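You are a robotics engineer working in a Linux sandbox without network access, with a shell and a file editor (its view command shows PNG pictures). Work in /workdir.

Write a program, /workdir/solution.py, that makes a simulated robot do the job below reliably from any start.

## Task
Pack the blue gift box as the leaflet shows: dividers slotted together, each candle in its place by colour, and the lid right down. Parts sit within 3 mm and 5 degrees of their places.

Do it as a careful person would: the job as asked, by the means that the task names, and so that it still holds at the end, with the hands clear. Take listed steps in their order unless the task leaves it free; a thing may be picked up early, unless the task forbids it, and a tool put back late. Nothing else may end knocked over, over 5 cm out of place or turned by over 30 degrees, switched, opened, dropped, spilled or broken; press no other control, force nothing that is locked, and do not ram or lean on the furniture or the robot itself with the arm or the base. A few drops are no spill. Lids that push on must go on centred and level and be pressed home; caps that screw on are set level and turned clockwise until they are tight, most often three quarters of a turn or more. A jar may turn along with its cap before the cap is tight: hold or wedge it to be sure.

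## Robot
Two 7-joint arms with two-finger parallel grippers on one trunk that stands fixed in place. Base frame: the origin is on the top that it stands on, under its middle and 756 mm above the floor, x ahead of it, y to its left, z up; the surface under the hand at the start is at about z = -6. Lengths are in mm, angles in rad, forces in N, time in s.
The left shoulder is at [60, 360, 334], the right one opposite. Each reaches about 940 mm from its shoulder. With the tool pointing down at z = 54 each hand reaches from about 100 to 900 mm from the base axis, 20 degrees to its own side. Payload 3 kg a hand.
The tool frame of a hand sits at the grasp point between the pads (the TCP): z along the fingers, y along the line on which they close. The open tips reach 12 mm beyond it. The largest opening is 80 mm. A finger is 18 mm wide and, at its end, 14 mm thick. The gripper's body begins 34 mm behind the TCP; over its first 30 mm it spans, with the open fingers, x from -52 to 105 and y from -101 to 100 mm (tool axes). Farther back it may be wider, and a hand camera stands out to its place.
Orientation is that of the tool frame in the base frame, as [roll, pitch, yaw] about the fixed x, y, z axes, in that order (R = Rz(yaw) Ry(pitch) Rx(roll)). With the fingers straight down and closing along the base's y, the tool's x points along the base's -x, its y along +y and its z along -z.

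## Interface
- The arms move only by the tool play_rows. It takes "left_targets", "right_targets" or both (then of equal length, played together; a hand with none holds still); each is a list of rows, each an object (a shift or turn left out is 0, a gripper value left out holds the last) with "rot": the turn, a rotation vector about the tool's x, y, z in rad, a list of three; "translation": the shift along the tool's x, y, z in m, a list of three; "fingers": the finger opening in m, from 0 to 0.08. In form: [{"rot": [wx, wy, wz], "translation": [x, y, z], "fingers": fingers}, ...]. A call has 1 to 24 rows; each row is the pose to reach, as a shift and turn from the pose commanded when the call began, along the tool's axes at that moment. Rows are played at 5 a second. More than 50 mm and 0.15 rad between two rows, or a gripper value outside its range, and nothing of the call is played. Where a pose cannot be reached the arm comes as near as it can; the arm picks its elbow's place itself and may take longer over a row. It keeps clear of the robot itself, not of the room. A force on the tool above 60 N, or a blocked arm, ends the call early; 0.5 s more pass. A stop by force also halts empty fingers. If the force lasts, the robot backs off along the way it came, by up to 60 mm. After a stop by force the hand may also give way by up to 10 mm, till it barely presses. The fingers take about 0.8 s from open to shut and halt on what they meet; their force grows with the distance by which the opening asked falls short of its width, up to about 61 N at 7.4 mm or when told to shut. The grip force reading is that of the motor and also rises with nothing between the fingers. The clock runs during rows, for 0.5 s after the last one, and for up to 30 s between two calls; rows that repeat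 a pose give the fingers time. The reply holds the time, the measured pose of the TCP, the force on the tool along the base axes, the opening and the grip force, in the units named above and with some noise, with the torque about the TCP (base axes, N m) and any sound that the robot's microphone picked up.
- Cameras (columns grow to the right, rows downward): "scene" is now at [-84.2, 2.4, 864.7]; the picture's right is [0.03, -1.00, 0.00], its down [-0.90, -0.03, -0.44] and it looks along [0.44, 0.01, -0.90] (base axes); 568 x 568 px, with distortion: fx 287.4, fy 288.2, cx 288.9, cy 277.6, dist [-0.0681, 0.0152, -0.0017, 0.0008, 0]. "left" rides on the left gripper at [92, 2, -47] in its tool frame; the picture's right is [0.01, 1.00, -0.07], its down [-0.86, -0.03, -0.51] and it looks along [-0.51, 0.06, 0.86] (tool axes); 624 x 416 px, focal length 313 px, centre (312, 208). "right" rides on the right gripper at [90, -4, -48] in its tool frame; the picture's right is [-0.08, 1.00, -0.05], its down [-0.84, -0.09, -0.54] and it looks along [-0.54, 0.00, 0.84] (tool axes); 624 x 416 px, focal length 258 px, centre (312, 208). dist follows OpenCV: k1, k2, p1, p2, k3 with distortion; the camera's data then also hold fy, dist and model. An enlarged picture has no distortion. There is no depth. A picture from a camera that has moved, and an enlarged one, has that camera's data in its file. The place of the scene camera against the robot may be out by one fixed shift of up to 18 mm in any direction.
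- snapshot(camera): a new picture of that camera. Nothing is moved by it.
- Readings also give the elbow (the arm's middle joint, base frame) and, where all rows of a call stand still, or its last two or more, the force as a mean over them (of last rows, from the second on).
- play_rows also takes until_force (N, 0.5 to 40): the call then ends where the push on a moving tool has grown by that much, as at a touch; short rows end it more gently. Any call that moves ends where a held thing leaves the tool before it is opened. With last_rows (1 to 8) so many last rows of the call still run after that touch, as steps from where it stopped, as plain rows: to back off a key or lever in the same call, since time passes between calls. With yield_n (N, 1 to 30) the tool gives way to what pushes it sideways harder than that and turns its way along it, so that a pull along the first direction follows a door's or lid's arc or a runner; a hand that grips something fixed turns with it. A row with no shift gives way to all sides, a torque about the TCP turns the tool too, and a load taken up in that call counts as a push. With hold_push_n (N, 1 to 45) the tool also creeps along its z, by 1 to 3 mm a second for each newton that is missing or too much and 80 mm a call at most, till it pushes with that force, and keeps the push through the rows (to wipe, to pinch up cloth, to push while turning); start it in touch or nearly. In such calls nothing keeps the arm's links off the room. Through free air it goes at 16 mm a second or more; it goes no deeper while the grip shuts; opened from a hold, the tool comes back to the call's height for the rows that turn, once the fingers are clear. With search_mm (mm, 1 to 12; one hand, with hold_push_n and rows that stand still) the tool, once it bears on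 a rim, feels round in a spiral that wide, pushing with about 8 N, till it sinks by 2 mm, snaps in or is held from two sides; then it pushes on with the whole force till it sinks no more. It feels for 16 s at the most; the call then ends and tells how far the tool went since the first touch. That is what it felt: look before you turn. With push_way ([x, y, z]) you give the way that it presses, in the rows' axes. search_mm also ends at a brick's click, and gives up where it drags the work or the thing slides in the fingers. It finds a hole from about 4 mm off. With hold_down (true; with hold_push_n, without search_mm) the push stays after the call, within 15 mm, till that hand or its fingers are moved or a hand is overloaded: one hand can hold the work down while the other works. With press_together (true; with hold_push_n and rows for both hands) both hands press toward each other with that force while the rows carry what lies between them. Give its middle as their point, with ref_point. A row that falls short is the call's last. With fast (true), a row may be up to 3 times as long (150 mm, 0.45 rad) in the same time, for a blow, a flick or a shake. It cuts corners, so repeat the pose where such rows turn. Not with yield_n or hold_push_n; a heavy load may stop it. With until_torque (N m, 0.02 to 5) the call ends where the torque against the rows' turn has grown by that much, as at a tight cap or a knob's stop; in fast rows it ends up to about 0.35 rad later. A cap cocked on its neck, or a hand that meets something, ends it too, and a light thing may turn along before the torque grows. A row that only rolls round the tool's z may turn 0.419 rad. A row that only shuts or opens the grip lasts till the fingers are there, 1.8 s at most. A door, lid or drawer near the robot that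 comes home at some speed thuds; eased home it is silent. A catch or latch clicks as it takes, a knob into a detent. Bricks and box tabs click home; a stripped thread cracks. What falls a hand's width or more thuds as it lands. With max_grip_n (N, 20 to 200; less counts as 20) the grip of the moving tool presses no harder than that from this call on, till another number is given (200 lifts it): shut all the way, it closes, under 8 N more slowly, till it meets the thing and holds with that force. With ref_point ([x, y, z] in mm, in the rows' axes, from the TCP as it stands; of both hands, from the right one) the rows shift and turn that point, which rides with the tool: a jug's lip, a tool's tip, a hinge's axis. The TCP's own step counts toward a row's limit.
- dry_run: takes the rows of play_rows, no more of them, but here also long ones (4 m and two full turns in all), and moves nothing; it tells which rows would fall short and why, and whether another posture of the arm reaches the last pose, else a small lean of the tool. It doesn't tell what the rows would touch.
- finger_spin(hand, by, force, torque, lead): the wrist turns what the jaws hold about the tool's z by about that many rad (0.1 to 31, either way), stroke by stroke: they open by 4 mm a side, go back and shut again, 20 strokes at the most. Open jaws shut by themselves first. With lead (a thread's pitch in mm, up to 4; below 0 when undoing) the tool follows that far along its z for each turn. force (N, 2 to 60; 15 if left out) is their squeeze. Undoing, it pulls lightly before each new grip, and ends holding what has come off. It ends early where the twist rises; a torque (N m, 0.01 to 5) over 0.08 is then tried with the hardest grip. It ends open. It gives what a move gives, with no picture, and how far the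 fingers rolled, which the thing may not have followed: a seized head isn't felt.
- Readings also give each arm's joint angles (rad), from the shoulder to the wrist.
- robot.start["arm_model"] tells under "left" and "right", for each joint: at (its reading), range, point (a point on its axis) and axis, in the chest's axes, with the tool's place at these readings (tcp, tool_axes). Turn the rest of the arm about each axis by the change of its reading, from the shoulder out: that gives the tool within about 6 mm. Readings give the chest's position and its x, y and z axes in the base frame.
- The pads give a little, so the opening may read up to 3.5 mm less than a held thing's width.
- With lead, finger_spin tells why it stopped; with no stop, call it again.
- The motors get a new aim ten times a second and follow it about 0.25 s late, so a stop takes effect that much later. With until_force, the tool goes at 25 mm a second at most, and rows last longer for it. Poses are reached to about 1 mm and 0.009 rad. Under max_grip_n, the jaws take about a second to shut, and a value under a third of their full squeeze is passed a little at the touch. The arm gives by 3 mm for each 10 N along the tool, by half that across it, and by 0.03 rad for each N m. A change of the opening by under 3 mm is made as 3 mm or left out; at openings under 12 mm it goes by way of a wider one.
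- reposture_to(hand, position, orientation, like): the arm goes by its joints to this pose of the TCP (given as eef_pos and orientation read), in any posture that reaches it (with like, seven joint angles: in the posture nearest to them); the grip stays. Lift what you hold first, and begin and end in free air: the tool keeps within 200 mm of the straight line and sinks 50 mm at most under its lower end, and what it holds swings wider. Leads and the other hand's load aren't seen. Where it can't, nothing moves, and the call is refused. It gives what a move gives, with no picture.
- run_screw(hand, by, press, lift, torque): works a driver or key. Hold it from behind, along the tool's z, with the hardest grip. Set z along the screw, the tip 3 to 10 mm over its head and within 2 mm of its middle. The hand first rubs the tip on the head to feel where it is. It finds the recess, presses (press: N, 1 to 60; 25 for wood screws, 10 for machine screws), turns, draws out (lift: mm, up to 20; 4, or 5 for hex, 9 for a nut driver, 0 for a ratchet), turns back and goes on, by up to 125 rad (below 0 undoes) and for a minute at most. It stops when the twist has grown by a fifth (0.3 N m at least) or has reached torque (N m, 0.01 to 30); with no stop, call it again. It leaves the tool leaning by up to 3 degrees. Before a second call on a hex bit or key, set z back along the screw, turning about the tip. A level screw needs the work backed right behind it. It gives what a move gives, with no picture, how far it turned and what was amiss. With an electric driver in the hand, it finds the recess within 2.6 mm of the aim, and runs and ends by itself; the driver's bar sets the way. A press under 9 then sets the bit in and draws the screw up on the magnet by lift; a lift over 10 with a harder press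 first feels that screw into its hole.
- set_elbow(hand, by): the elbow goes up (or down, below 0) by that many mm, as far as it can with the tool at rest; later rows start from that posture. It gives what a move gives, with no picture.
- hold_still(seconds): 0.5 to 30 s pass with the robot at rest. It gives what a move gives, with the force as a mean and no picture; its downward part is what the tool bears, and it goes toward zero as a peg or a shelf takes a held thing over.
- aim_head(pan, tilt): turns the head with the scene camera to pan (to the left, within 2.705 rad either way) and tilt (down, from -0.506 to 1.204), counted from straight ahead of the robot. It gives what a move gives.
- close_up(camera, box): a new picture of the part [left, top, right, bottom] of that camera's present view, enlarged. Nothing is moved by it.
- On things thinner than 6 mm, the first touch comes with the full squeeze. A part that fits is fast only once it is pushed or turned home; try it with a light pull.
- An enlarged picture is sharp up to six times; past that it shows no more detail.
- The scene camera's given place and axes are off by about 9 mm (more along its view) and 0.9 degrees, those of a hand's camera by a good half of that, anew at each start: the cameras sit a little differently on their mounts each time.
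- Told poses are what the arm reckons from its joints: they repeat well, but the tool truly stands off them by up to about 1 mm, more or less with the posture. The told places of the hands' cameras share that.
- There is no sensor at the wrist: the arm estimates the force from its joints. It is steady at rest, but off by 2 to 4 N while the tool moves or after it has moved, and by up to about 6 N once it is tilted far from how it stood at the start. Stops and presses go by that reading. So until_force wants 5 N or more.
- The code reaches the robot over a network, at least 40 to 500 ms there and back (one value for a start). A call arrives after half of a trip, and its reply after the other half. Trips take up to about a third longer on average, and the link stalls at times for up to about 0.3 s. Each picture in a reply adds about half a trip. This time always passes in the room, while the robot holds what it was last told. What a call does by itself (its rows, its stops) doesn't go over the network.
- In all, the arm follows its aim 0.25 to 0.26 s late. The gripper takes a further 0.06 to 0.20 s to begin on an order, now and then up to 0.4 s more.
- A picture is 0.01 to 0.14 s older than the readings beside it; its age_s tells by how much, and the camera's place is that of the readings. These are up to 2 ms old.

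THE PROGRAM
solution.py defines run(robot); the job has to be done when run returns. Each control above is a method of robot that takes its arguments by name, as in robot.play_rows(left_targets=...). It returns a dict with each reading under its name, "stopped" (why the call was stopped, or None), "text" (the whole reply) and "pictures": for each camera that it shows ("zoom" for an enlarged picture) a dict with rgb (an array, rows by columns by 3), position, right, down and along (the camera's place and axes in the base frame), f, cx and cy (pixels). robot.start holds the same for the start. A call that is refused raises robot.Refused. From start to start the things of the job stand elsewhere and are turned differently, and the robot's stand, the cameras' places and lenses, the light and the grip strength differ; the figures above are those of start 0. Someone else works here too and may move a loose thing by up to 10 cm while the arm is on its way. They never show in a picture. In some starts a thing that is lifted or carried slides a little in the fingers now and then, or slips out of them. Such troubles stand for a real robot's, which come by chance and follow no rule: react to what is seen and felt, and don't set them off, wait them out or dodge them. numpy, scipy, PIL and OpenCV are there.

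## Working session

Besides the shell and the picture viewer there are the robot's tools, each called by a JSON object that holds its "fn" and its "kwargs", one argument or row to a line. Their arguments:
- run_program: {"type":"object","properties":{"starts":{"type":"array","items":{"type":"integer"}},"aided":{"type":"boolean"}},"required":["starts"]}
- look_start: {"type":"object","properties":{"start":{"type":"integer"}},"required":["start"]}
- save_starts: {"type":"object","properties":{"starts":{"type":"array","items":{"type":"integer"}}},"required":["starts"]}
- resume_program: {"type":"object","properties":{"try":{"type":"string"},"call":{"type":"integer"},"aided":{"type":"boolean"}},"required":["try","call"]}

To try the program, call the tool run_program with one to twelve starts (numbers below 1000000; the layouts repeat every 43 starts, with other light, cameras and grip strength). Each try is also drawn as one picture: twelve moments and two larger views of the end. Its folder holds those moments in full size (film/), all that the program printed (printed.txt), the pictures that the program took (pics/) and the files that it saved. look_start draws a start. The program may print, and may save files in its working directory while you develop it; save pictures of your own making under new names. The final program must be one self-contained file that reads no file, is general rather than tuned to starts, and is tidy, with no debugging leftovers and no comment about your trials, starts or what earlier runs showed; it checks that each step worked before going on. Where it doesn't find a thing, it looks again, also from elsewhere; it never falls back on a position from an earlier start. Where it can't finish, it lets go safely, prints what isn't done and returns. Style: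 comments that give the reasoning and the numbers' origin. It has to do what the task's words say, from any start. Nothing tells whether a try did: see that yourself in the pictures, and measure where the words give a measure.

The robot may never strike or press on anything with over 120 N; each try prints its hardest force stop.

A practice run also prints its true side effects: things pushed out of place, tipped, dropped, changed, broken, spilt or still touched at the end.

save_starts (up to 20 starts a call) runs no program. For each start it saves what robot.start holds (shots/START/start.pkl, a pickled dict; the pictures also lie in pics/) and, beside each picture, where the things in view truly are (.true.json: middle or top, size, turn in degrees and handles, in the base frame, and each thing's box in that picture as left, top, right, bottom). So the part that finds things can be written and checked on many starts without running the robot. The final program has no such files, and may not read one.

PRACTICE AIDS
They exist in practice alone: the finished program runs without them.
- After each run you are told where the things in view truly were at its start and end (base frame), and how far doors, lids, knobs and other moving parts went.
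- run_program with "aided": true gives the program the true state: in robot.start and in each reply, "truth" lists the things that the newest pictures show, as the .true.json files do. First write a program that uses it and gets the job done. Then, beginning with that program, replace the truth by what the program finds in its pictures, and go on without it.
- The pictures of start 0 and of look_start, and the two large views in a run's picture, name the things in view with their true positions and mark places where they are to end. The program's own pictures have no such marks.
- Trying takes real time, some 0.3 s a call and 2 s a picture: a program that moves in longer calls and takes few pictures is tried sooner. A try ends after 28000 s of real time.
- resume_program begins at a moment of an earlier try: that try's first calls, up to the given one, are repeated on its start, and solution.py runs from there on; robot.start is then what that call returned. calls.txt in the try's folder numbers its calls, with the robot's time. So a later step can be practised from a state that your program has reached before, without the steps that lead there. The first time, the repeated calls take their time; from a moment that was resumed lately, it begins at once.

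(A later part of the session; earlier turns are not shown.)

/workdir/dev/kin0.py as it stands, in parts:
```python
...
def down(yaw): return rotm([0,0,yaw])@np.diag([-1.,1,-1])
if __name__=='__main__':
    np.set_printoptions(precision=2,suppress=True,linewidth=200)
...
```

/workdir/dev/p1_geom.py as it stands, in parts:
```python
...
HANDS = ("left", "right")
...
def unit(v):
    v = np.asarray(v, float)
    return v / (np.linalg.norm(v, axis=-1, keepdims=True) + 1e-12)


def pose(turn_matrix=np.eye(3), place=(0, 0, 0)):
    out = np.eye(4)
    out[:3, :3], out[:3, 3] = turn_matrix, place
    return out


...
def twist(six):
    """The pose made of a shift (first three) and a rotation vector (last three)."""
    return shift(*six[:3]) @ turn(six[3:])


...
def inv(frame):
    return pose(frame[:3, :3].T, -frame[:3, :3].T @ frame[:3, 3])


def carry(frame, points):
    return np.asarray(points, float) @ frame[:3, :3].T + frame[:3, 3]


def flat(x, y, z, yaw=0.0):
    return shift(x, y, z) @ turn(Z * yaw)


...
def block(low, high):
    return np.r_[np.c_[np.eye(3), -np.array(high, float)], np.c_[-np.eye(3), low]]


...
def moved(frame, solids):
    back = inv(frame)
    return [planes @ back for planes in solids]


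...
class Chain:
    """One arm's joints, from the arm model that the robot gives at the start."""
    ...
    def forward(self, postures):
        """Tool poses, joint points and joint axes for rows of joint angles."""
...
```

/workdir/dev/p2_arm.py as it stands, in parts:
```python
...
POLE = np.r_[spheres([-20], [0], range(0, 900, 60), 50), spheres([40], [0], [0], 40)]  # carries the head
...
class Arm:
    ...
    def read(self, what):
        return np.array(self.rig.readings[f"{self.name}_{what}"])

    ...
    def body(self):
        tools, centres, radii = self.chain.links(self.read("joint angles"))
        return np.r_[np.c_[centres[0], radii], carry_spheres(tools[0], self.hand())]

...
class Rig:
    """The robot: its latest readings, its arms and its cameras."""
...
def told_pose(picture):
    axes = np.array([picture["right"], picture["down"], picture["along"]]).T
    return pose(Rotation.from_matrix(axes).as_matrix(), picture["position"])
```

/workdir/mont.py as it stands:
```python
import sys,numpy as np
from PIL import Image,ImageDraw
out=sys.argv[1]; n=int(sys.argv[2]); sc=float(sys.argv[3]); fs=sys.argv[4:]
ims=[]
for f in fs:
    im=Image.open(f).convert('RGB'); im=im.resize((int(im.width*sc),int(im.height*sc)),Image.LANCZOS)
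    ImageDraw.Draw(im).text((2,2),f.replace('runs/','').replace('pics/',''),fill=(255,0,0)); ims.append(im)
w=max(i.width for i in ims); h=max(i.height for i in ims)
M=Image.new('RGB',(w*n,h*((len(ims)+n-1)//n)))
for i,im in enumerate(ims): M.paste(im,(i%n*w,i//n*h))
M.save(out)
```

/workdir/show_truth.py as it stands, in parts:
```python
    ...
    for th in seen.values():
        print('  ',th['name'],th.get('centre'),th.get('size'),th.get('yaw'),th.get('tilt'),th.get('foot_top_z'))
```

{"fn": "run_program", "kwargs": {
  "starts": [8,23],
  "aided": true
}}

```text
start 8: the program ran to its end; ended at 54 s after 33 calls; force stops 5, the hardest at 69 N; side effects: none; picture: runs/009_start8/film.png
truly, at the start (base frame, mm): gift box middle [283.0, 141.0, 17.0], turned 3.0 degrees; short divider middle [291.0, 442.0, 28.0], turned 89.0 degrees; short divider middle [332.0, 441.0, 28.0], turned 89.0 degrees; cream votive middle [511.0, 464.0, 19.0], turned 87.0 degrees; purple votive middle [314.0, 542.0, 37.0], turned 156.0 degrees; yellow votive middle [169.0, -40.0, 38.0], turned -177.0 degrees; yellow votive middle [158.0, -104.0, 38.0], turned 2.0 degrees; purple votive middle [410.0, 545.0, 37.0], turned 79.0 degrees; cream votive middle [113.0, -225.0, 38.0], turned 130.0 degrees; gift box lid middle [315.0, -148.0, 41.0], turned -151.0 degrees; divider board middle [328.0, 441.0, 11.0], turned -91.0 degrees; yellow t-shirt middle [560.0, 174.0, 46.0], its own corners (two of the hem, then the upper outer ends) [[467.0, 224.0, 2.0], [496.0, 203.0, 1.0], [460.0, 143.0, 30.0], [463.0, 156.0, 4.0]], the middle of its top edge [617.0, 147.0, 79.0], 12% lying open; gift box leaflet middle [526.0, -232.0, 133.0], turned -96.0 degrees
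truly, at the end (base frame, mm): gift box middle [283.0, 141.0, 17.0], turned 3.0 degrees; short divider middle [332.0, 441.0, 28.0], turned 89.0 degrees; cream votive middle [511.0, 464.0, 19.0], turned 87.0 degrees; purple votive middle [314.0, 542.0, 37.0], turned 156.0 degrees; yellow votive middle [169.0, -40.0, 38.0], turned -177.0 degrees; yellow votive middle [158.0, -104.0, 38.0], turned 2.0 degrees; purple votive middle [410.0, 545.0, 37.0], turned 79.0 degrees; cream votive middle [113.0, -225.0, 38.0], turned 130.0 degrees; gift box lid middle [315.0, -148.0, 41.0], turned -151.0 degrees; lid board middle [263.0, -169.0, 5.0], turned -101.0 degrees; yellow t-shirt middle [560.0, 174.0, 46.0], its own corners (two of the hem, then the upper outer ends) [[467.0, 224.0, 2.0], [496.0, 203.0, 1.0], [460.0, 143.0, 30.0], [463.0, 156.0, 4.0]], the middle of its top edge [617.0, 147.0, 79.0], 12% lying open; gift box leaflet middle [526.0, -232.0, 133.0], turned -96.0 degrees
 from after the stop); the commanded pose is now the measured one [-0.5 -1.4  0.6] ['time: 8.9', 'stops so far: 1, the hardest at 60 N', 'stopped (right hand): the force on the tool passed its limit at 60 N (the readings are from after the stop); the commanded pose is now the measured one']
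STOP [ 0.45  0.17  0.06  1.79 -0.04  1.18  0.15] [-0.47 -0.76 -0.06  2.76 -0.04  1.15 -2.7 ] [ 0.4   0.04  0.05  1.94 -0.1   1.13 -0.07] stopped (right hand): the force on the tool passed its limit at 69 N (the readings are from after the stop); the commanded pose is now the measured one [-0.7 -1.7 -0.6] ['time: 11.8', 'stops so far: 2, the hardest at 69 N', 'stopped (right hand): the force on the tool passed its limit at 69 N (the readings are from after the stop); the commanded pose is now the measured one']
STOP [ 0.59  0.36  0.13  1.58 -0.05  1.2   0.72] [ 0.23 -0.01  0.07  1.98 -0.04  1.19 -0.42] [ 0.38  0.07  0.09  1.9  -0.09  1.16 -0.02] stopped (right hand): the force on the tool passed its limit at 60 N (the readings are from after the stop); the commanded pose is now the measured one [-1.7 -1.   0.3] ['time: 23.6', 'stops so far: 3, the hardest at 69 N', 'stopped (right hand): the force on the tool passed its limit at 60 N (the readings are from after the stop); the commanded pose is now the measured one']
STOP [ 0.59  0.36  0.13  1.58 -0.05  1.2   0.72] [ 0.06 -0.2   0.04  2.17 -0.04  1.18 -0.99] [ 0.34 -0.03  0.07  2.02 -0.13  1.13 -0.25] stopped (right hand): the force on the tool passed its limit at 66 N (the readings are from after the stop); the commanded pose is now the measured one [-1.1 -0.7 -0.2] ['time: 26.2', 'stops so far: 4, the hardest at 69 N', 'stopped (right hand): the force on the tool passed its limit at 66 N (the readings are from after the stop); the commanded pose is now the measured one']
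STOP [ 0.59  0.36  0.13  1.58 -0.05  1.2   0.72] [-0.12 -0.39  0.    2.37 -0.04  1.17 -1.56] [ 0.29 -0.17  0.01  2.16 -0.15  1.1  -0.6 ] stopped (right hand): the force on the tool passed its limit at 60 N (the readings are from after the stop); the commanded pose is now the measured one [-0.8 -0.2 -0.4] ['time: 28.9', 'stops so far: 5, the hardest at 69 N', 'stopped (right hand): the force on the tool passed its limit at 60 N (the readings are from after the stop); the commanded pose is now the measured one']
left ok 3.3 s 1.49 0.14
left ok 3.3 s 1.66 0.03
left ok 3.2 s 1.67 0.01
left ok 3.2 s 1.68 0.03
left ok 3.3 s 1.67 0.01
left ok 3.2 s 1.69 0.03

start 23: the program ran to its end; ended at 52 s after 29 calls; force stops 0; side effects: none; picture: runs/009_start23/film.png
truly, at the start (base frame, mm): gift box middle [272.0, -21.0, 17.0], turned -171.0 degrees; long divider middle [220.0, 207.0, 29.0], turned 98.0 degrees; short divider middle [263.0, 212.0, 29.0], turned 98.0 degrees; short divider middle [306.0, 218.0, 29.0], turned 98.0 degrees; cream votive middle [496.0, 217.0, 19.0], turned 100.0 degrees; purple votive middle [225.0, -185.0, 19.0], turned 3.0 degrees; yellow votive middle [247.0, 333.0, 38.0], turned 129.0 degrees; yellow votive middle [279.0, -383.0, 39.0], turned 76.0 degrees; purple votive middle [388.0, 212.0, 38.0], turned -115.0 degrees; cream votive middle [247.0, -476.0, 39.0], turned 174.0 degrees; gift box lid middle [396.0, -339.0, 42.0], turned -175.0 degrees; yellow t-shirt middle [594.0, 18.0, 46.0], its own corners (two of the hem, then the upper outer ends) [[493.0, 50.0, 1.0], [525.0, 35.0, 1.0], [501.0, -31.0, 30.0], [501.0, -17.0, 4.0]], the middle of its top edge [654.0, 1.0, 78.0], 12% lying open; gift box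 leaflet middle [633.0, -375.0, 132.0], turned -85.0 degrees; divider board middle [301.0, 217.0, 11.0], turned -82.0 degrees; lid board middle [358.0, -362.0, 5.0], turned -85.0 degrees
truly, at the end (base frame, mm): gift box middle [272.0, -21.0, 17.0], turned -171.0 degrees; long divider middle [220.0, 207.0, 29.0], turned 98.0 degrees; short divider middle [263.0, 212.0, 29.0], turned 98.0 degrees; short divider middle [306.0, 218.0, 29.0], turned 98.0 degrees; cream votive middle [496.0, 217.0, 19.0], turned 100.0 degrees; purple votive middle [225.0, -185.0, 19.0], turned 3.0 degrees; yellow votive middle [279.0, -383.0, 39.0], turned 76.0 degrees; purple votive middle [388.0, 212.0, 38.0], turned -115.0 degrees; cream votive middle [247.0, -476.0, 39.0], turned 174.0 degrees; gift box lid middle [396.0, -339.0, 42.0], turned -175.0 degrees; divider board middle [301.0, 217.0, 11.0], turned -82.0 degrees; lid board middle [358.0, -362.0, 5.0], turned -85.0 degrees; gift box leaflet middle [633.0, -375.0, 132.0], turned -85.0 degrees; yellow t-shirt middle [594.0, 18.0, 46.0], its own corners (two of the hem, then the upper outer ends) [[493.0, 50.0, 1.0], [525.0, 35.0, 1.0], [501.0, -31.0, 30.0], [501.0, -17.0, 4.0]], the middle of its top edge [654.0, 1.0, 78.0], 12% lying open
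left ok 4.6 s 2.77 0.01
[ 0.42 -0.08  0.08  2.16  0.01  1.05  0.5 ]
right ok 5.1 s 3.2 0.04
right ok 0.9 s 0.04 0.04
left ok 3.2 s 1.49 0.15
STOP [ 0.84  0.07  0.14  2.61 -0.02  0.46 -1.4 ] [ 1.05 -0.54  0.06  2.88  0.04  0.8   0.27] [ 1.03 -0.52  0.09  2.88  0.05  0.79  0.23] stopped (left hand): the arm was blocked (upper arm on something outside); the commanded pose is now the measured one [ 2.1 -0.5 -0.9] ['time: 37.9', 'the left upper arm leant on something, up to 25 N', 'stops so far: 1', 'stopped (left hand): the arm was blocked (upper arm on something outside); the commanded pose is now the measured one']
left ok 3.6 s 1.64 0.02
STOP [ 1.01  0.07 -0.02  2.61  0.    0.46 -1.41] [ 1.05 -0.54  0.06  2.88  0.04  0.8   0.27] [ 1.03 -0.52  0.08  2.88  0.05  0.78  0.21] stopped (left hand): the arm was blocked (upper arm on something outside); the commanded pose is now the measured one [ 1.7  0.1 -0.5] ['time: 44.5', 'the left upper arm leant on something, up to 33 N', 'stops so far: 2', 'stopped (left hand): the arm was blocked (upper arm on something outside); the commanded pose is now the measured one']
left ok 3.6 s 1.62 0.02
STOP [ 0.97  0.07  0.02  2.61 -0.01  0.46 -1.41] [ 1.05 -0.54  0.06  2.88  0.04  0.8   0.27] [ 1.03 -0.52  0.09  2.88  0.06  0.79  0.22] stopped (left hand): the arm was blocked (upper arm on something outside); the commanded pose is now the measured one [ 0.6 -0.2 -0.2] ['time: 51.2', 'the left upper arm leant on something, up to 23 N', 'stops so far: 3', 'stopped (left hand): the arm was blocked (upper arm on something outside); the commanded pose is now the measured one']
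```

```bash
cd /workdir; python3 mont.py m.png 3 0.9 $(ls runs/009_start8/pics/*.png | sed -n '4,5p;12,13p') $(ls runs/009_start23/pics/*.png | sed -n '4,5p'); python3 - <<'E'
exec(open('dev/p1_geom.py').read())
import pickle
np.set_printoptions(precision=0,suppress=True,linewidth=200)
d=pickle.load(open('shots/8/start.pkl','rb'))
c={h:Chain(d['arm_model'][h],pose(np.array(d['chest axes']).T,d['chest position'])) for h in HANDS}
for h,q in [('right',[ 0.45 , 0.17 , 0.06 , 1.79 ,-0.04,  1.18 , 0.15]),('right',[ 0.4  , 0.04 , 0.05 , 1.94, -0.1 ,  1.13 ,-0.07]),('right',[ 0.29 ,-0.17 , 0.01 , 2.16 ,-0.15 , 1.1 , -0.6 ]),('left',[ 1.03 ,-0.52  ,0.09 , 2.88 , 0.05 , 0.79 , 0.23]),('left',[0.47, -0.47, -0.67 , 2.95 ,-0.49 , 0.63, -2.67]),('left',[0.85 ,-0.53, -1.01,  2.99 ,-0.82 , 0.63, -1.89])]:
    T,p,a=c[h].forward(q); print(h,T[0,:3,3],p[2],p[3],p[4])
E
```

```text
right [596. -68. 356.] [[ 108. -337.  646.]] [[ 179. -297.  632.]] [[ 516. -108.  563.]]
right [ 584. -123.  366.] [[  72. -355.  650.]] [[ 146. -319.  647.]] [[ 493. -151.  570.]]
right [ 555. -229.  378.] [[   9. -375.  646.]] [[  86. -351.  660.]] [[ 454. -238.  579.]]
left [208.  65. 227.] [[-21. 495. 609.]] [[  9. 430. 649.]] [[165. 140. 435.]]
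left [377. 383. 171.] [[-68. 425. 616.]] [[  7. 444. 645.]] [[292. 407. 378.]]
left [355. 337. 142.] [[-46. 480. 607.]] [[ 32. 498. 629.]] [[285. 388. 350.]]
```

View /workdir/m.png

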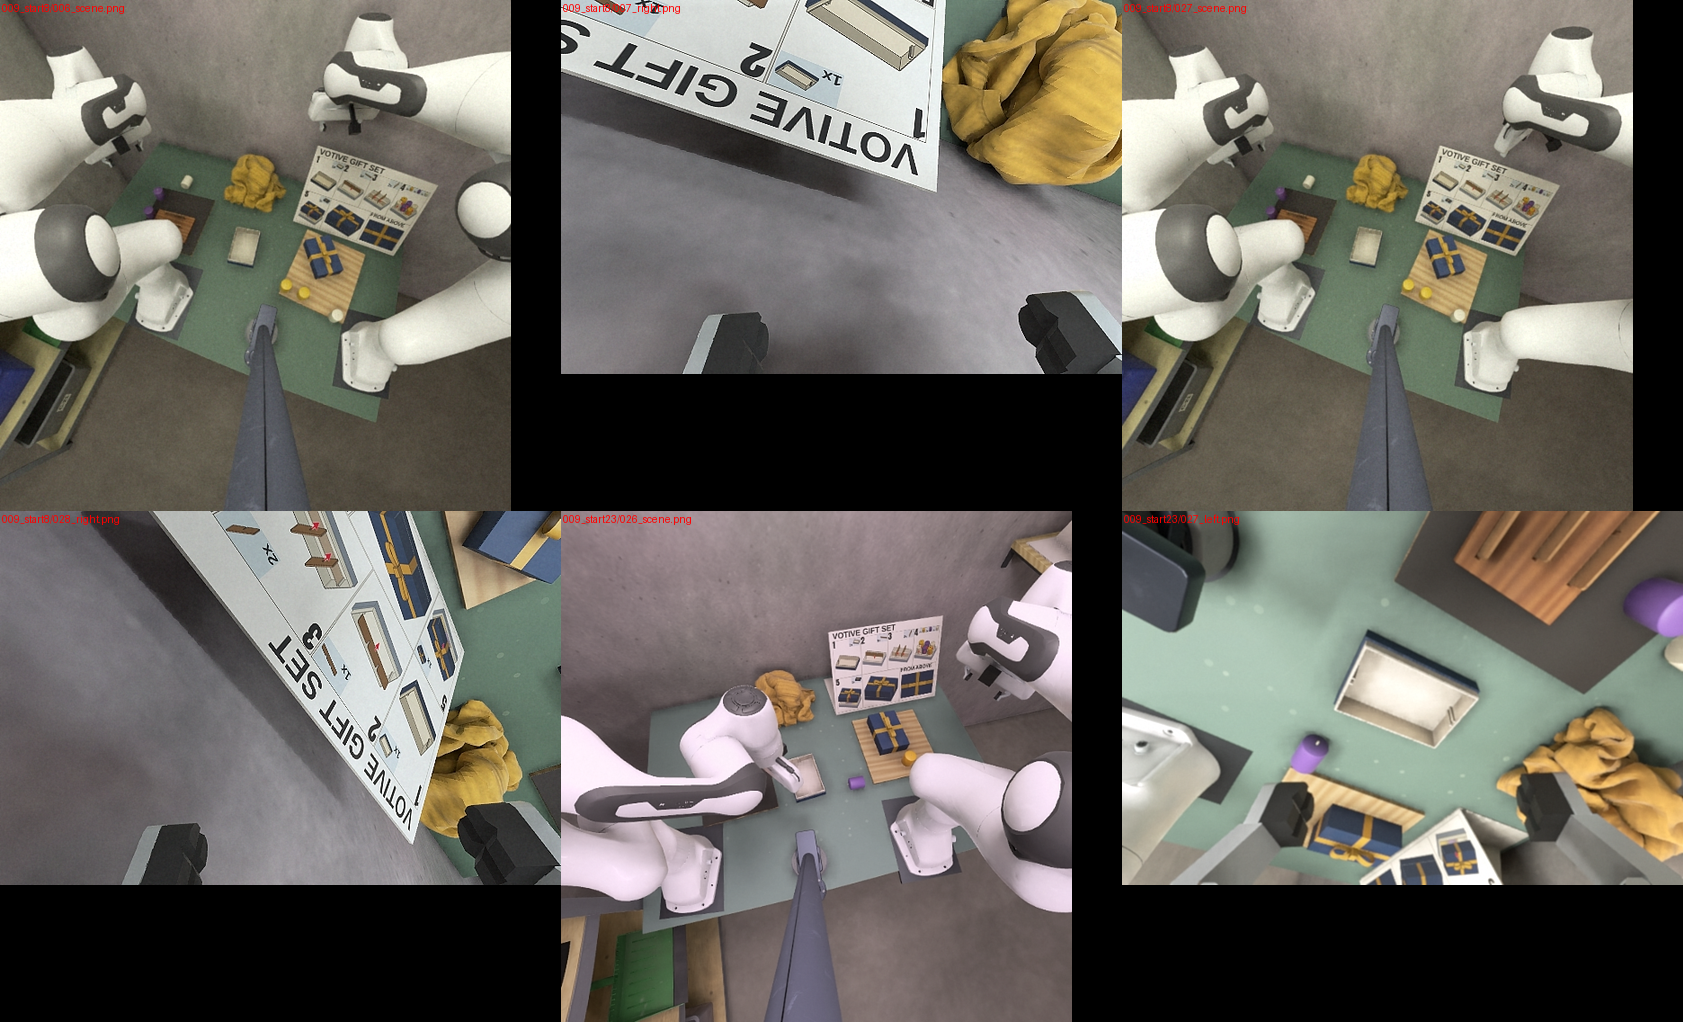

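```bash
cd /workdir; cat > dev/p3_sight.py <<'E'


# ------------------------------------------------------------------- sight
# Pictures are used as logarithms of their colours: a step across an edge is then the same
# under any exposure and colour cast. A tone says which way that step must go, seen from the
# edge's inner side.

LIGHT = np.array([1, 1, 1]) / 3
BLUE = np.array([-0.5, -0.5, 1])
PURPLE = np.array([0.5, -1, 0.5])
RED = np.array([1.0, -1, 0])
YELLOW = -BLUE
ANY = np.zeros(3)
FAINTEST = 0.045  # the weakest step that counts as an edge: about three times the grain


def cuts(solids, points, ways, begin=0.0):
    """Whether the lines from points along ways pass through a solid (pared by 0.15 mm, so that
    a thing does not hide its own edges)."""
    hit = np.zeros(len(points), bool)
    for planes in solids:
        height, rate = points @ planes[:, :3].T + planes[:, 3] + 0.15, ways @ planes[:, :3].T + 1e-12
        at = -height / rate
        hit |= np.where(rate < 0, at, begin).max(1, initial=begin) < np.where(rate > 0, at, 1).min(1, initial=1)
    return hit


class View:
    """A picture without distortion, its camera's pose, and the robot's spheres at that time."""

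    def __init__(self, camera, picture, frame, robot_spheres):
        self.camera, self.frame, self.robot_spheres = camera, frame, robot_spheres
        self.f, self.centre = picture["f"], np.array([picture["cx"], picture["cy"]]) - 0.5
        self.rgb = np.asarray(picture["rgb"])
        self.size = np.array(self.rgb.shape[1::-1])
        # The offset keeps the grain of dark places from passing for edges.
        self.log = np.log(cv2.GaussianBlur(self.rgb.astype(np.float32), (0, 0), 0.7) + 25)

    @property
    def eye(self):
        return self.frame[:3, 3]

    def project(self, points):
        local = carry(inv(self.frame), points)
        return self.centre + self.f * local[..., :2] / np.maximum(local[..., 2:], 1)

    def rays(self, pixels):
        slope = (np.asarray(pixels, float) - self.centre) / self.f
        return np.concatenate([slope, np.ones_like(slope[..., :1])], -1) @ self.frame[:3, :3].T

    def on_level(self, pixels, z):
        rays = self.rays(pixels)
        return self.eye + rays * (z - self.eye[2]) / np.minimum(rays[..., 2:], -1e-3)

    def shows(self, points, solids=()):
        pixels = self.project(points)
        ways = self.eye - points
        balls = self.robot_spheres
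        to_ball = balls[:, :3] - points[:, None]
        along = np.clip((to_ball * ways[:, None]).sum(-1) / (ways ** 2).sum(-1)[:, None], 0, 1)
        behind_robot = (np.linalg.norm(to_ball - along[..., None] * ways[:, None], axis=-1) < balls[:, 3] + 1).any(1)
        return ((pixels > 3) & (pixels < self.size - 4)).all(1) & ~behind_robot & ~cuts(solids, points, ways)


def sample(image, pixels, border=cv2.BORDER_REPLICATE):
    return cv2.remap(image, np.clip(pixels, -1e4, 1e4).astype(np.float32), None, cv2.INTER_LINEAR, borderMode=border)


def edge(a, b, inward, tone, outline=False, spacing=3.0):
    """Points on a straight edge, as rows: place, way along, way to the inner side, tone, and
    whether it counts only where it is the thing's outline."""
    a, b = np.array(a, float), np.array(b, float)
    count = max(1, int(np.linalg.norm(b - a) / spacing))
    places = a + np.outer((np.arange(count) + 0.5) / count, b - a)
    return np.c_[places, np.tile(np.r_[unit(b - a), unit(inward), tone, outline], (count, 1))]


def mirrored(*edges):
    """Edges of one quarter, mirrored into all four."""
    rows = np.vstack(edges)
    return np.vstack([rows * np.r_[[x, y, 1] * 3, [1] * 4] for x in (1, -1) for y in (1, -1)])


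def loop(x, y, z, inward, upward, tone, outline=False):
    """A level rectangle of edges with the half sides x and y."""
    return mirrored(edge([0, y, z], [x, y, z], [0, -inward, upward], tone, outline),
                    edge([x, 0, z], [x, y, z], [-inward, 0, upward], tone, outline))


def trace(view, thing, hiders, reach):
    """Seeks a thing's visible edges within `reach` mm of where its pose puts them. Returns
    the edge points (thing's frame), the pixels found, their normals, and which were found."""
    frame = thing.scaled
    rows = thing.shape.edges(carry(np.linalg.inv(frame), view.eye))
    points, own = carry(frame, rows[:, :3]), thing.solids
    along, inward = rows[:, 3:6] @ frame[:3, :3].T, rows[:, 6:9] @ frame[:3, :3].T
    across = np.cross(along, unit(view.eye - points))
    keep = view.shows(points, own + hiders) & (np.linalg.norm(across, axis=1) > 0.2)
    across = unit(across) * np.sign((across * inward).sum(1, keepdims=True))
    keep &= ~((rows[:, 12] > 0) & cuts(own, points - 0.8 * across, view.eye - points, begin=-1.0))
    if keep.sum() < 3:
        return np.zeros((0, 3)), np.zeros((0, 2)), np.zeros((0, 2)), np.zeros(0, bool)
    rows, points = rows[keep], points[keep]
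    pixels = view.project(points)
    tangent = unit(view.project(points + along[keep]) - pixels)
    normal = tangent[:, ::-1] * [1, -1]
    per_mm = ((view.project(points + across[keep]) - pixels) * normal).sum(1, keepdims=True)
    normal, per_mm = normal * np.sign(per_mm), abs(per_mm)
    ticks = np.arange(-20, 21)
    stride = np.maximum(0.6, reach * per_mm / 16)
    line = pixels[:, None] + (stride * ticks)[..., None] * normal[:, None]
    profile = np.mean([sample(view.log, line + (k * per_mm * tangent)[:, None])
                       for k in (-1, -0.5, 0, 0.5, 1)], axis=0)
    rise = 4 * ndimage.gaussian_filter1d(profile, 1.0, axis=1, order=1)
    tone = rows[:, None, 9:12]
    step = np.where(tone.any(-1), (rise * tone).sum(-1),
                    0.7 * np.hypot(rise @ LIGHT, 1.5 * np.hypot(rise @ BLUE, rise @ RED)))
    off = abs(stride * ticks / per_mm) / reach
    peak = (step >= np.roll(step, 1, 1)) & (step > np.roll(step, -1, 1)) & (off <= 1) & (step > FAINTEST)
    # Of several steps the nearer one wins, unless it is much the weaker.
    best = np.where(peak, np.sqrt(np.clip(step, 0, 0.4)) * (1 - 0.6 * off), -1).argmax(1).clip(1, 39)
    # A logarithm draws an edge toward its dark side, so its middle is taken on the plain values.
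    plain = np.maximum(step, 0) * np.exp(profile @ LIGHT)
    weight = (plain * np.exp(-0.5 * ((ticks - ticks[best, None]) / 2.0) ** 2)) ** 2 + 1e-12
    found = (weight @ ticks / weight.sum(1))[:, None] * stride
    return rows[:, :3], pixels + found * normal, normal / per_mm, peak.any(1)


def misses(view, thing, traced):
    """How far each edge point lies from the edge that was found for it, in mm."""
    points, pixels, normals, _ = traced
    return ((view.project(carry(thing.scaled, points)) - pixels) * normals).sum(1)


def support(views, thing, hiders=(), within=0.7):
    """The share of a thing's visible edge points that have an edge under them, and their number."""
    hits = []
    for view in views:
        near = max(within, 1.2 * np.linalg.norm(thing.place - view.eye) / view.f)
        traced = trace(view, thing, list(hiders), 2 * near)
        hits += list(traced[3] & (abs(misses(view, thing, traced)) < near))
    return (np.mean(hits) if hits else 0.0), len(hits)


def adjust(pairs, setter, spread, reaches, hiders=lambda thing: []):
    """Fits things to pictures. `setter(x)` moves things or cameras by the numbers x, which are
    expected within `spread` of zero; the edges are sought anew within each of the `reaches`."""
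    spread = np.array(spread, float)
    x = np.zeros(len(spread))
    for reach in reaches:
        setter(x * spread)
        traces = [trace(view, thing, hiders(thing), reach) for view, thing in pairs]

        def errors(values):
            setter(values * spread)
            return np.concatenate([misses(*pair, t)[t[3]] for pair, t in zip(pairs, traces)])

        miss = errors(x)
        slopes = np.array([errors(x + 1e-3 * e) - miss for e in np.eye(len(x))]).T / 1e-3
        move = np.zeros(len(x))
        for tolerance in reach * np.geomspace(0.6, 0.15, 6):
            # Neighbouring points err alike, so each counts as a tenth of a measurement.
            weight = 0.1 / tolerance ** 2 / (1 + ((miss + slopes @ move) / tolerance) ** 2) ** 1.5
            move = -np.linalg.solve((slopes.T * weight) @ slopes + np.eye(len(x)), (slopes.T * weight) @ miss + x)
        x += move
    setter(x * spread)
    return x * spread


class Shape:
    def __init__(self, solids, *edges):
        self.solids, self.rows = solids, np.vstack(edges)

    def edges(self, eye):
        return self.rows


class Thing:
    """A shape at a pose. The set's parts all share one scale, which is measured on the box."""
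    scale = 1.0

    def __init__(self, name, shape, frame):
        self.name, self.shape, self.frame = name, shape, frame

    @property
    def place(self):
        return self.frame[:3, 3]

    @property
    def scaled(self):
        return self.frame @ np.diag([self.scale] * 3 + [1])

    @property
    def solids(self):
        return moved(self.frame, [planes * [1, 1, 1, self.scale] for planes in self.shape.solids])
E
cat > dev/off.py <<'E'
import pickle,glob,time,sys
for _f in ('p1_geom','p2_arm','p3_sight'): exec(open(f'/workdir/dev/{_f}.py').read())
np.set_printoptions(precision=2,suppress=True,linewidth=200)
from PIL import Image
def load(path):
    D=pickle.load(open(path+'/log.pkl','rb'))
    class R: start=D['start']
    rig=Rig(R); V=[]
    for e in D['log']:
        rig.readings.update(e['rd']); T=told_pose(e['pic'])
        b=np.vstack([a.body() for a in rig.arms.values()]+[a.column for a in rig.arms.values()]+[POLE[:3]])
        b=b[np.linalg.norm(b[:,:3]-T[:3,3],axis=1)>b[:,3]+10]
        v=View(e['cam'],e['pic'],T,b); v.told=T; v.tag=e['tag']; v.zoom=e['zoom']; v.rd=e['rd']; v.tool=rig.arms[e['cam']].tool if e['cam']!='scene' else None; V.append(v)
    return V,D['truth'],rig
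RUNS=sorted(glob.glob('/workdir/runs/00[78]_start*'),key=lambda s:int(s.split('start')[-1]))
def draw(v,things,reach=1.5,hiders=[],k=1):
    im=cv2.resize(v.rgb,None,fx=k,fy=k,interpolation=cv2.INTER_CUBIC).copy()
    for t in things:
        tr=trace(v,t,hiders+[s for o in things if o is not t for s in o.solids],reach); m=misses(v,t,tr)
        for p,ok,mm in zip(v.project(carry(t.scaled,tr[0])),tr[3],m):
            cv2.circle(im,tuple(int(x) for x in np.round(((p+.5)*k-.5)*8)),8,(255,0,0) if not ok else (0,255,0) if abs(mm)<.4 else (255,0,255),-1,cv2.LINE_AA,3)
    return im
def sheet(ims,n,out='/workdir/m.png',k=1):
    ims=[cv2.resize(i,None,fx=k,fy=k,interpolation=cv2.INTER_AREA) for i in ims]
    h=max(i.shape[0] for i in ims); w=max(i.shape[1] for i in ims); M=np.zeros((h*((len(ims)+n-1)//n),w*n,3),np.uint8)
    for j,i in enumerate(ims): M[j//n*h:j//n*h+i.shape[0],j%n*w:j%n*w+i.shape[1]]=i if i.ndim==3 else i[...,None]
    Image.fromarray(M).save(out)
E
cat > dev/t3.py <<'E'
exec(open('/workdir/dev/off.py').read())
def box_shape(d):
    x=74.25; y,ledge,lx,ly,top,ox,oy,ix,iy,fl=d
    return Shape([block([-x,-y,0],[x,y,fl])]+[b for s in (1,-1) for b in moved(flat(0,0,0,np.pi*(s<0)),[block([ix,-y,0],[x,y,ledge]),block([-x,iy,0],[x,y,ledge]),block([ix,-ly,0],[lx,ly,top-2]),block([-lx,iy,0],[lx,ly,top-2]),block([ix,-oy,0],[ox,oy,top]),block([-ox,iy,0],[ox,oy,top])])],
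      loop(x,y,0,1,1,BLUE,True),loop(x,y,ledge,1,-1,BLUE,True),mirrored(edge([x,y,0],[x,y,ledge],[-1,-1,0],BLUE,True)),
      loop(lx,ly,ledge,1,1,LIGHT),loop(ox,oy,top,1,0,LIGHT),loop(ix,iy,top,-1,0,LIGHT),loop(ix,iy,fl,1,0,LIGHT))
D0=np.array([50.9,22,71.7,48.3,34.8,71,47.6,69.5,46.1,2.5])
if __name__=='__main__':
  out={}
  for r in RUNS:
    V,truth,rig=load(r); t=[t for t in truth if t['name']=='gift box'][0]
    B0=flat(*t['centre'][:2],t['foot_top_z'][0],np.radians(t['yaw'])); s0=t['size'][0]/148.5
    vs=[v for v in V if v.tag=='gift box' and v.zoom]; box=Thing('box',box_shape(D0),B0); fix={}
    def setter(x):
        box.frame=B0@flat(*x[:4]); Thing.scale=s0+x[4]
        for i,c in enumerate(('left','right','scene')): fix[c]=twist(x[5+6*i:11+6*i])
        for v in vs: v.frame=v.told@fix[v.camera]
    t0=time.time()
    x=adjust([(v,box) for v in vs],setter,[1,1,1,.02,.01]+([4]*3+[.008]*3)*2+[15]*3+[.015]*3,[30,20,12,8,5,3,2,1.5,1])
    print(r[-8:],x[:3],x[3:5]*100,x[5:8],x[8:11]*57,x[11:14],x[14:17]*57,x[17:20],np.array([support([v],box,within=.4)[0] for v in vs]).min().round(2),'%.1f'%(time.time()-t0))
    out[r]=(dict(fix),box.frame,Thing.scale)
    if r.endswith('t6'): sheet([draw(v,[box],k=1.5) for v in (vs[1],vs[5],vs[6],vs[8])],2)
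  pickle.dump(out,open('/workdir/dev/cal.pkl','wb'))
E
python3 dev/t3.py
```

```text
7_start0 [ 0.83  0.05 -0.74] [ 1.07 -0.85] [-1.91 -1.62  0.45] [-0.25 -0.19  0.08] [ 0.61 -8.17 -5.  ] [-0.58 -0.4  -0.32] [-3.51 -6.19 27.75] 0.38 2.9
7_start5 [-0.42  0.07  0.39] [-0.08 -0.14] [-3.11  3.93  2.88] [ 0.16  0.2  -0.25] [-2.51  3.73  6.05] [ 0.19  0.21 -0.09] [ 4.96  0.03 13.47] 0.68 2.7
7_start6 [0.59 0.19 0.77] [ 0.75 -0.23] [-1.56  3.08 -1.02] [-0.38 -0.46  0.64] [ 4.51 -0.83 -3.68] [-0.2  -0.36 -0.24] [ 3.21 -6.21 19.34] 0.61 2.6
8_start7 [ 0.34 -0.09 -0.16] [-0.23 -0.66] [2.32 0.84 3.79] [ 0.03 -0.34  0.12] [ 1.4  -3.83 -2.84] [-0.93  0.45  0.39] [14.62  3.14  1.39] 0.6 2.6
8_start8 [-0.38  0.14  0.61] [ 0.23 -0.65] [3.79 1.88 2.32] [ 0.23 -0.05  0.38] [-0.77 -3.03 13.38] [-0.21 -0.3  -0.11] [1.62 3.4  9.03] 0.7 2.5
_start12 [ 0.05 -0.27  0.71] [ 0.18 -0.33] [-0.83  0.62 -8.91] [0.25 0.05 0.49] [-3.84 -2.5   4.14] [-0.84 -0.24  0.25] [ 2.09 10.38  1.97] 0.66 3.1
_start14 [-0.41 -0.75  0.37] [ 0.66 -0.91] [ 2.   -0.06  5.64] [ 0.1  -0.07  0.27] [-7.36 -2.26  8.22] [-0.28  0.29 -0.19] [5.4  6.24 2.13] 0.27 2.8
_start23 [-0.69 -0.19  0.33] [ 0.26 -0.31] [1.76 2.56 1.12] [ 0.36 -0.5   0.29] [ 2.88 -0.45  8.28] [-0.2  -0.33  0.23] [-7.4  10.09 14.15] 0.4 2.4
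_start24 [ 0.18 -0.18  0.23] [-0.34 -0.42] [-1.39 -0.65  8.  ] [ 0.16 -0.11 -0.42] [ 0.16 -0.59 -4.84] [0.26 0.13 0.68] [-6.96  0.34 13.01] 0.71 2.6
_start27 [-0.42  0.21  0.08] [-0.4  -0.63] [3.26 0.7  3.18] [ 0.43  0.54 -0.18] [-3.62  2.83  3.44] [ 0.15 -0.86 -0.42] [-1.34  6.4  10.31] 0.63 2.8
```

View /workdir/m.png

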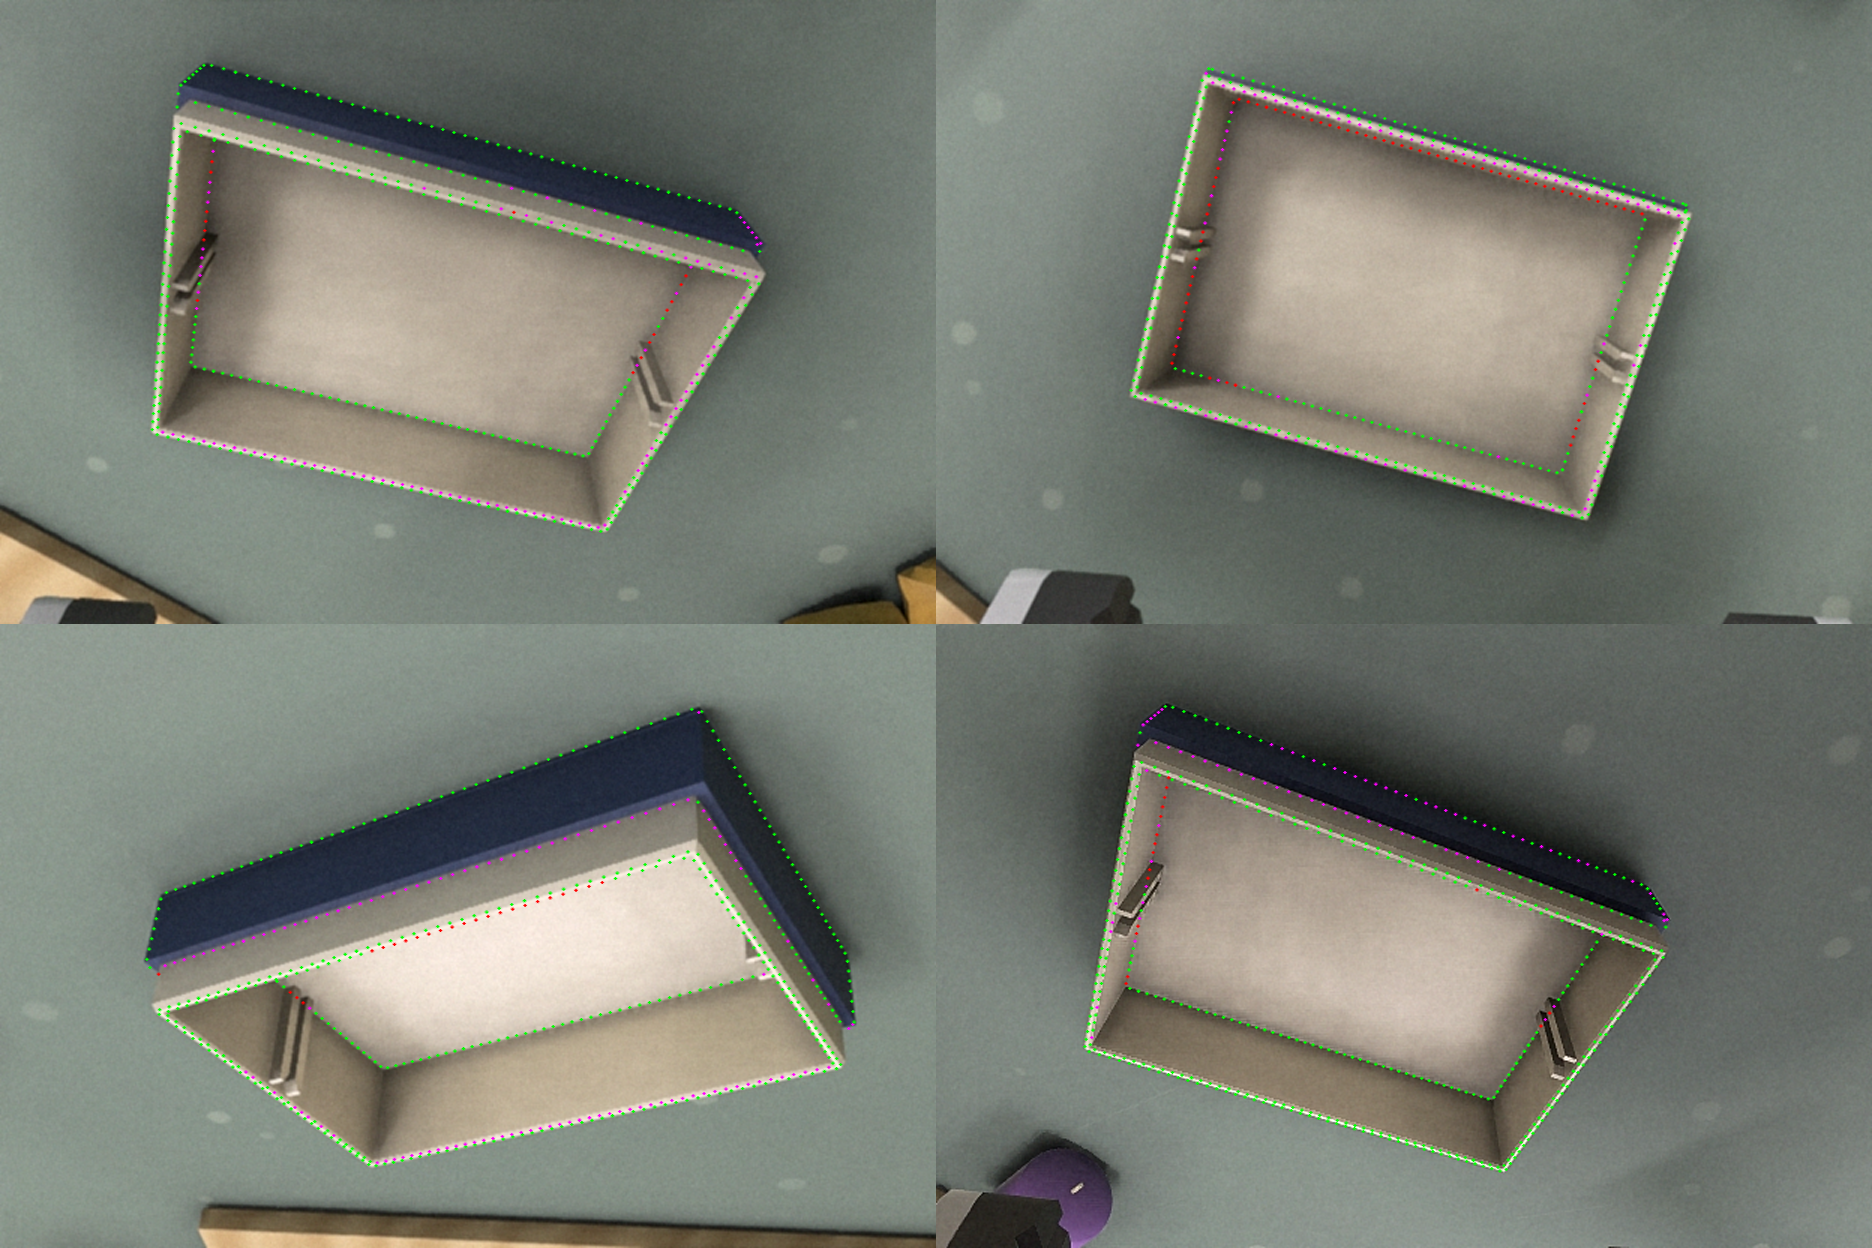

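```bash
cd /workdir; cat > dev/t4.py <<'E'
exec(open('/workdir/dev/off.py').read())
from scipy.spatial import cKDTree
def box_shape(d):
    x=74.25; y,ledge,lx,ly,top,ox,oy,ix,iy,fl,ch=d
    return Shape([block([-x,-y,0],[x,y,fl])]+[b for s in (1,-1) for b in moved(flat(0,0,0,np.pi*(s<0)),[block([ix,-y,0],[x,y,ledge]),block([-x,iy,0],[x,y,ledge]),block([ix,-ly,0],[lx,ly,ch]),block([-lx,iy,0],[lx,ly,ch]),block([ix,-oy,0],[ox,oy,top]),block([-ox,iy,0],[ox,oy,top])])],
      loop(x,y,0,1,1,BLUE,True),loop(x,y,ledge,1,-1,BLUE,True),mirrored(edge([x,y,0],[x,y,ledge],[-1,-1,0],BLUE,True)),
      loop(lx,ly,ledge,1,1,LIGHT),loop(lx,ly,ch,1,1,LIGHT),loop(ox,oy,top,1,0,LIGHT),loop(ix,iy,top,-1,0,LIGHT),loop(ix,iy,fl,1,0,LIGHT))
def lid_shape(d):
    x=74.25; y,h,w,w2=d
    return Shape([block([-x,-y,0],[x,y,h]),block([-44,-9,h],[44,9,h+20])],
      loop(x,y,0,1,1,BLUE,True),loop(x,y,h,1,-1,BLUE,True),mirrored(edge([x,y,0],[x,y,h],[-1,-1,0],BLUE,True),
      edge([46,w,h],[x,w,h],[0,-1,0],YELLOW),edge([w2,11,h],[w2,y,h],[-1,0,0],YELLOW),edge([x,w,0],[x,w,h],[0,-1,0],YELLOW),edge([w2,y,0],[w2,y,h],[-1,0,0],YELLOW)))
def fitdims(make,d,items,reaches,spread=[1.5]*3+[.008]*3):
    d=np.array(d,float)
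    for reach in reaches:
        sh=make(d); tree=cKDTree(sh.rows[:,:3]); dP=[(make(d+1e-4*e).rows[:,:3]-sh.rows[:,:3])*10 for e in np.eye(len(d))]
        H=np.eye(len(d)); g=np.zeros(len(d)); R=[]
        for v,t in items:
            t.shape=sh; F=t.frame
            def st(x): t.frame=F@twist(x)
            adjust([(v,t)],st,spread,[reach]); F=t.frame
            tr=trace(v,t,[],reach); ok=tr[3]; m=misses(v,t,tr); idx=tree.query(tr[0])[1]
            J=[(misses(v,t,(tr[0]+p[idx],*tr[1:]))-m)/1e-3 for p in dP]; K=[]
            for e in np.eye(6): st(e*spread*1e-3); K.append((misses(v,t,tr)-m)/1e-3)
            t.frame=F; J=np.array(J).T[ok]; K=np.array(K).T[ok]; m=m[ok]; w=np.sqrt(1/(1+(m/(reach*.25))**2)**1.5)[:,None]
            J=J*w;K=K*w; mm=m*w[:,0]; P=K@np.linalg.solve(K.T@K+.1*np.eye(6),K.T@J); H+=J.T@(J-P); g+=(J-P).T@mm; R+=list(abs(m))
        d-=np.linalg.solve(H,g); print(reach,d,np.median(R).round(3))
    return d
if __name__=='__main__':
  cal=pickle.load(open('/workdir/dev/cal.pkl','rb')); B=[];L=[]
  for r in RUNS:
    V,truth,rig=load(r); fix,F,s=cal[r]
    for v in V:
        v.frame=v.told@fix[v.camera]
        if v.zoom and v.tag=='gift box': t=Thing('b',None,F); t.scale=s; B.append((v,t))
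        if v.zoom and v.tag=='gift box lid':
            u=[t for t in truth if t['name']=='gift box lid'][0]; t=Thing('l',None,flat(*u['centre'][:2],u['foot_top_z'][0],np.radians(u['yaw']))); t.scale=s; L.append((v,t))
  fitdims(box_shape,[50.9,22,71.7,48.3,34.8,71,47.6,69.5,46.1,2.5,32.5],B,[2,1.5,1,1,.8,.8])
  fitdims(lid_shape,[50.9,44,8,8],L,[10,6,4,3,2,1.5,1,1],[5]*3+[.02]*3)
  sheet([draw(v,[t]) for v,t in L[:6]],3)
E
python3 dev/t4.py
```

```text
2 [50.88 20.97 71.52 48.14 34.3  71.   47.56 69.2  45.8   2.4  32.36] 0.159
1.5 [50.89 20.82 71.46 48.1  34.18 71.03 47.57 69.13 45.74  2.37 32.33] 0.105
1 [50.88 20.78 71.44 48.08 34.14 71.02 47.57 69.12 45.73  2.33 32.31] 0.087
1 [50.88 20.76 71.42 48.07 34.11 71.03 47.57 69.11 45.72  2.31 32.3 ] 0.094
0.8 [50.88 20.75 71.41 48.06 34.08 71.03 47.58 69.1  45.71  2.29 32.3 ] 0.088
0.8 [50.87 20.75 71.41 48.04 34.06 71.03 47.59 69.1  45.71  2.28 32.29] 0.089
10 [50.75 43.56  7.77  7.85] 0.153
6 [50.69 43.42  7.87  7.97] 0.12
4 [50.66 43.29  7.97  8.06] 0.122
3 [50.66 43.26  7.98  8.07] 0.102
2 [50.66 43.32  7.97  8.05] 0.098
1.5 [50.67 43.37  7.96  8.04] 0.098
1 [50.68 43.43  7.94  8.02] 0.1
1 [50.69 43.43  7.94  8.01] 0.098
```

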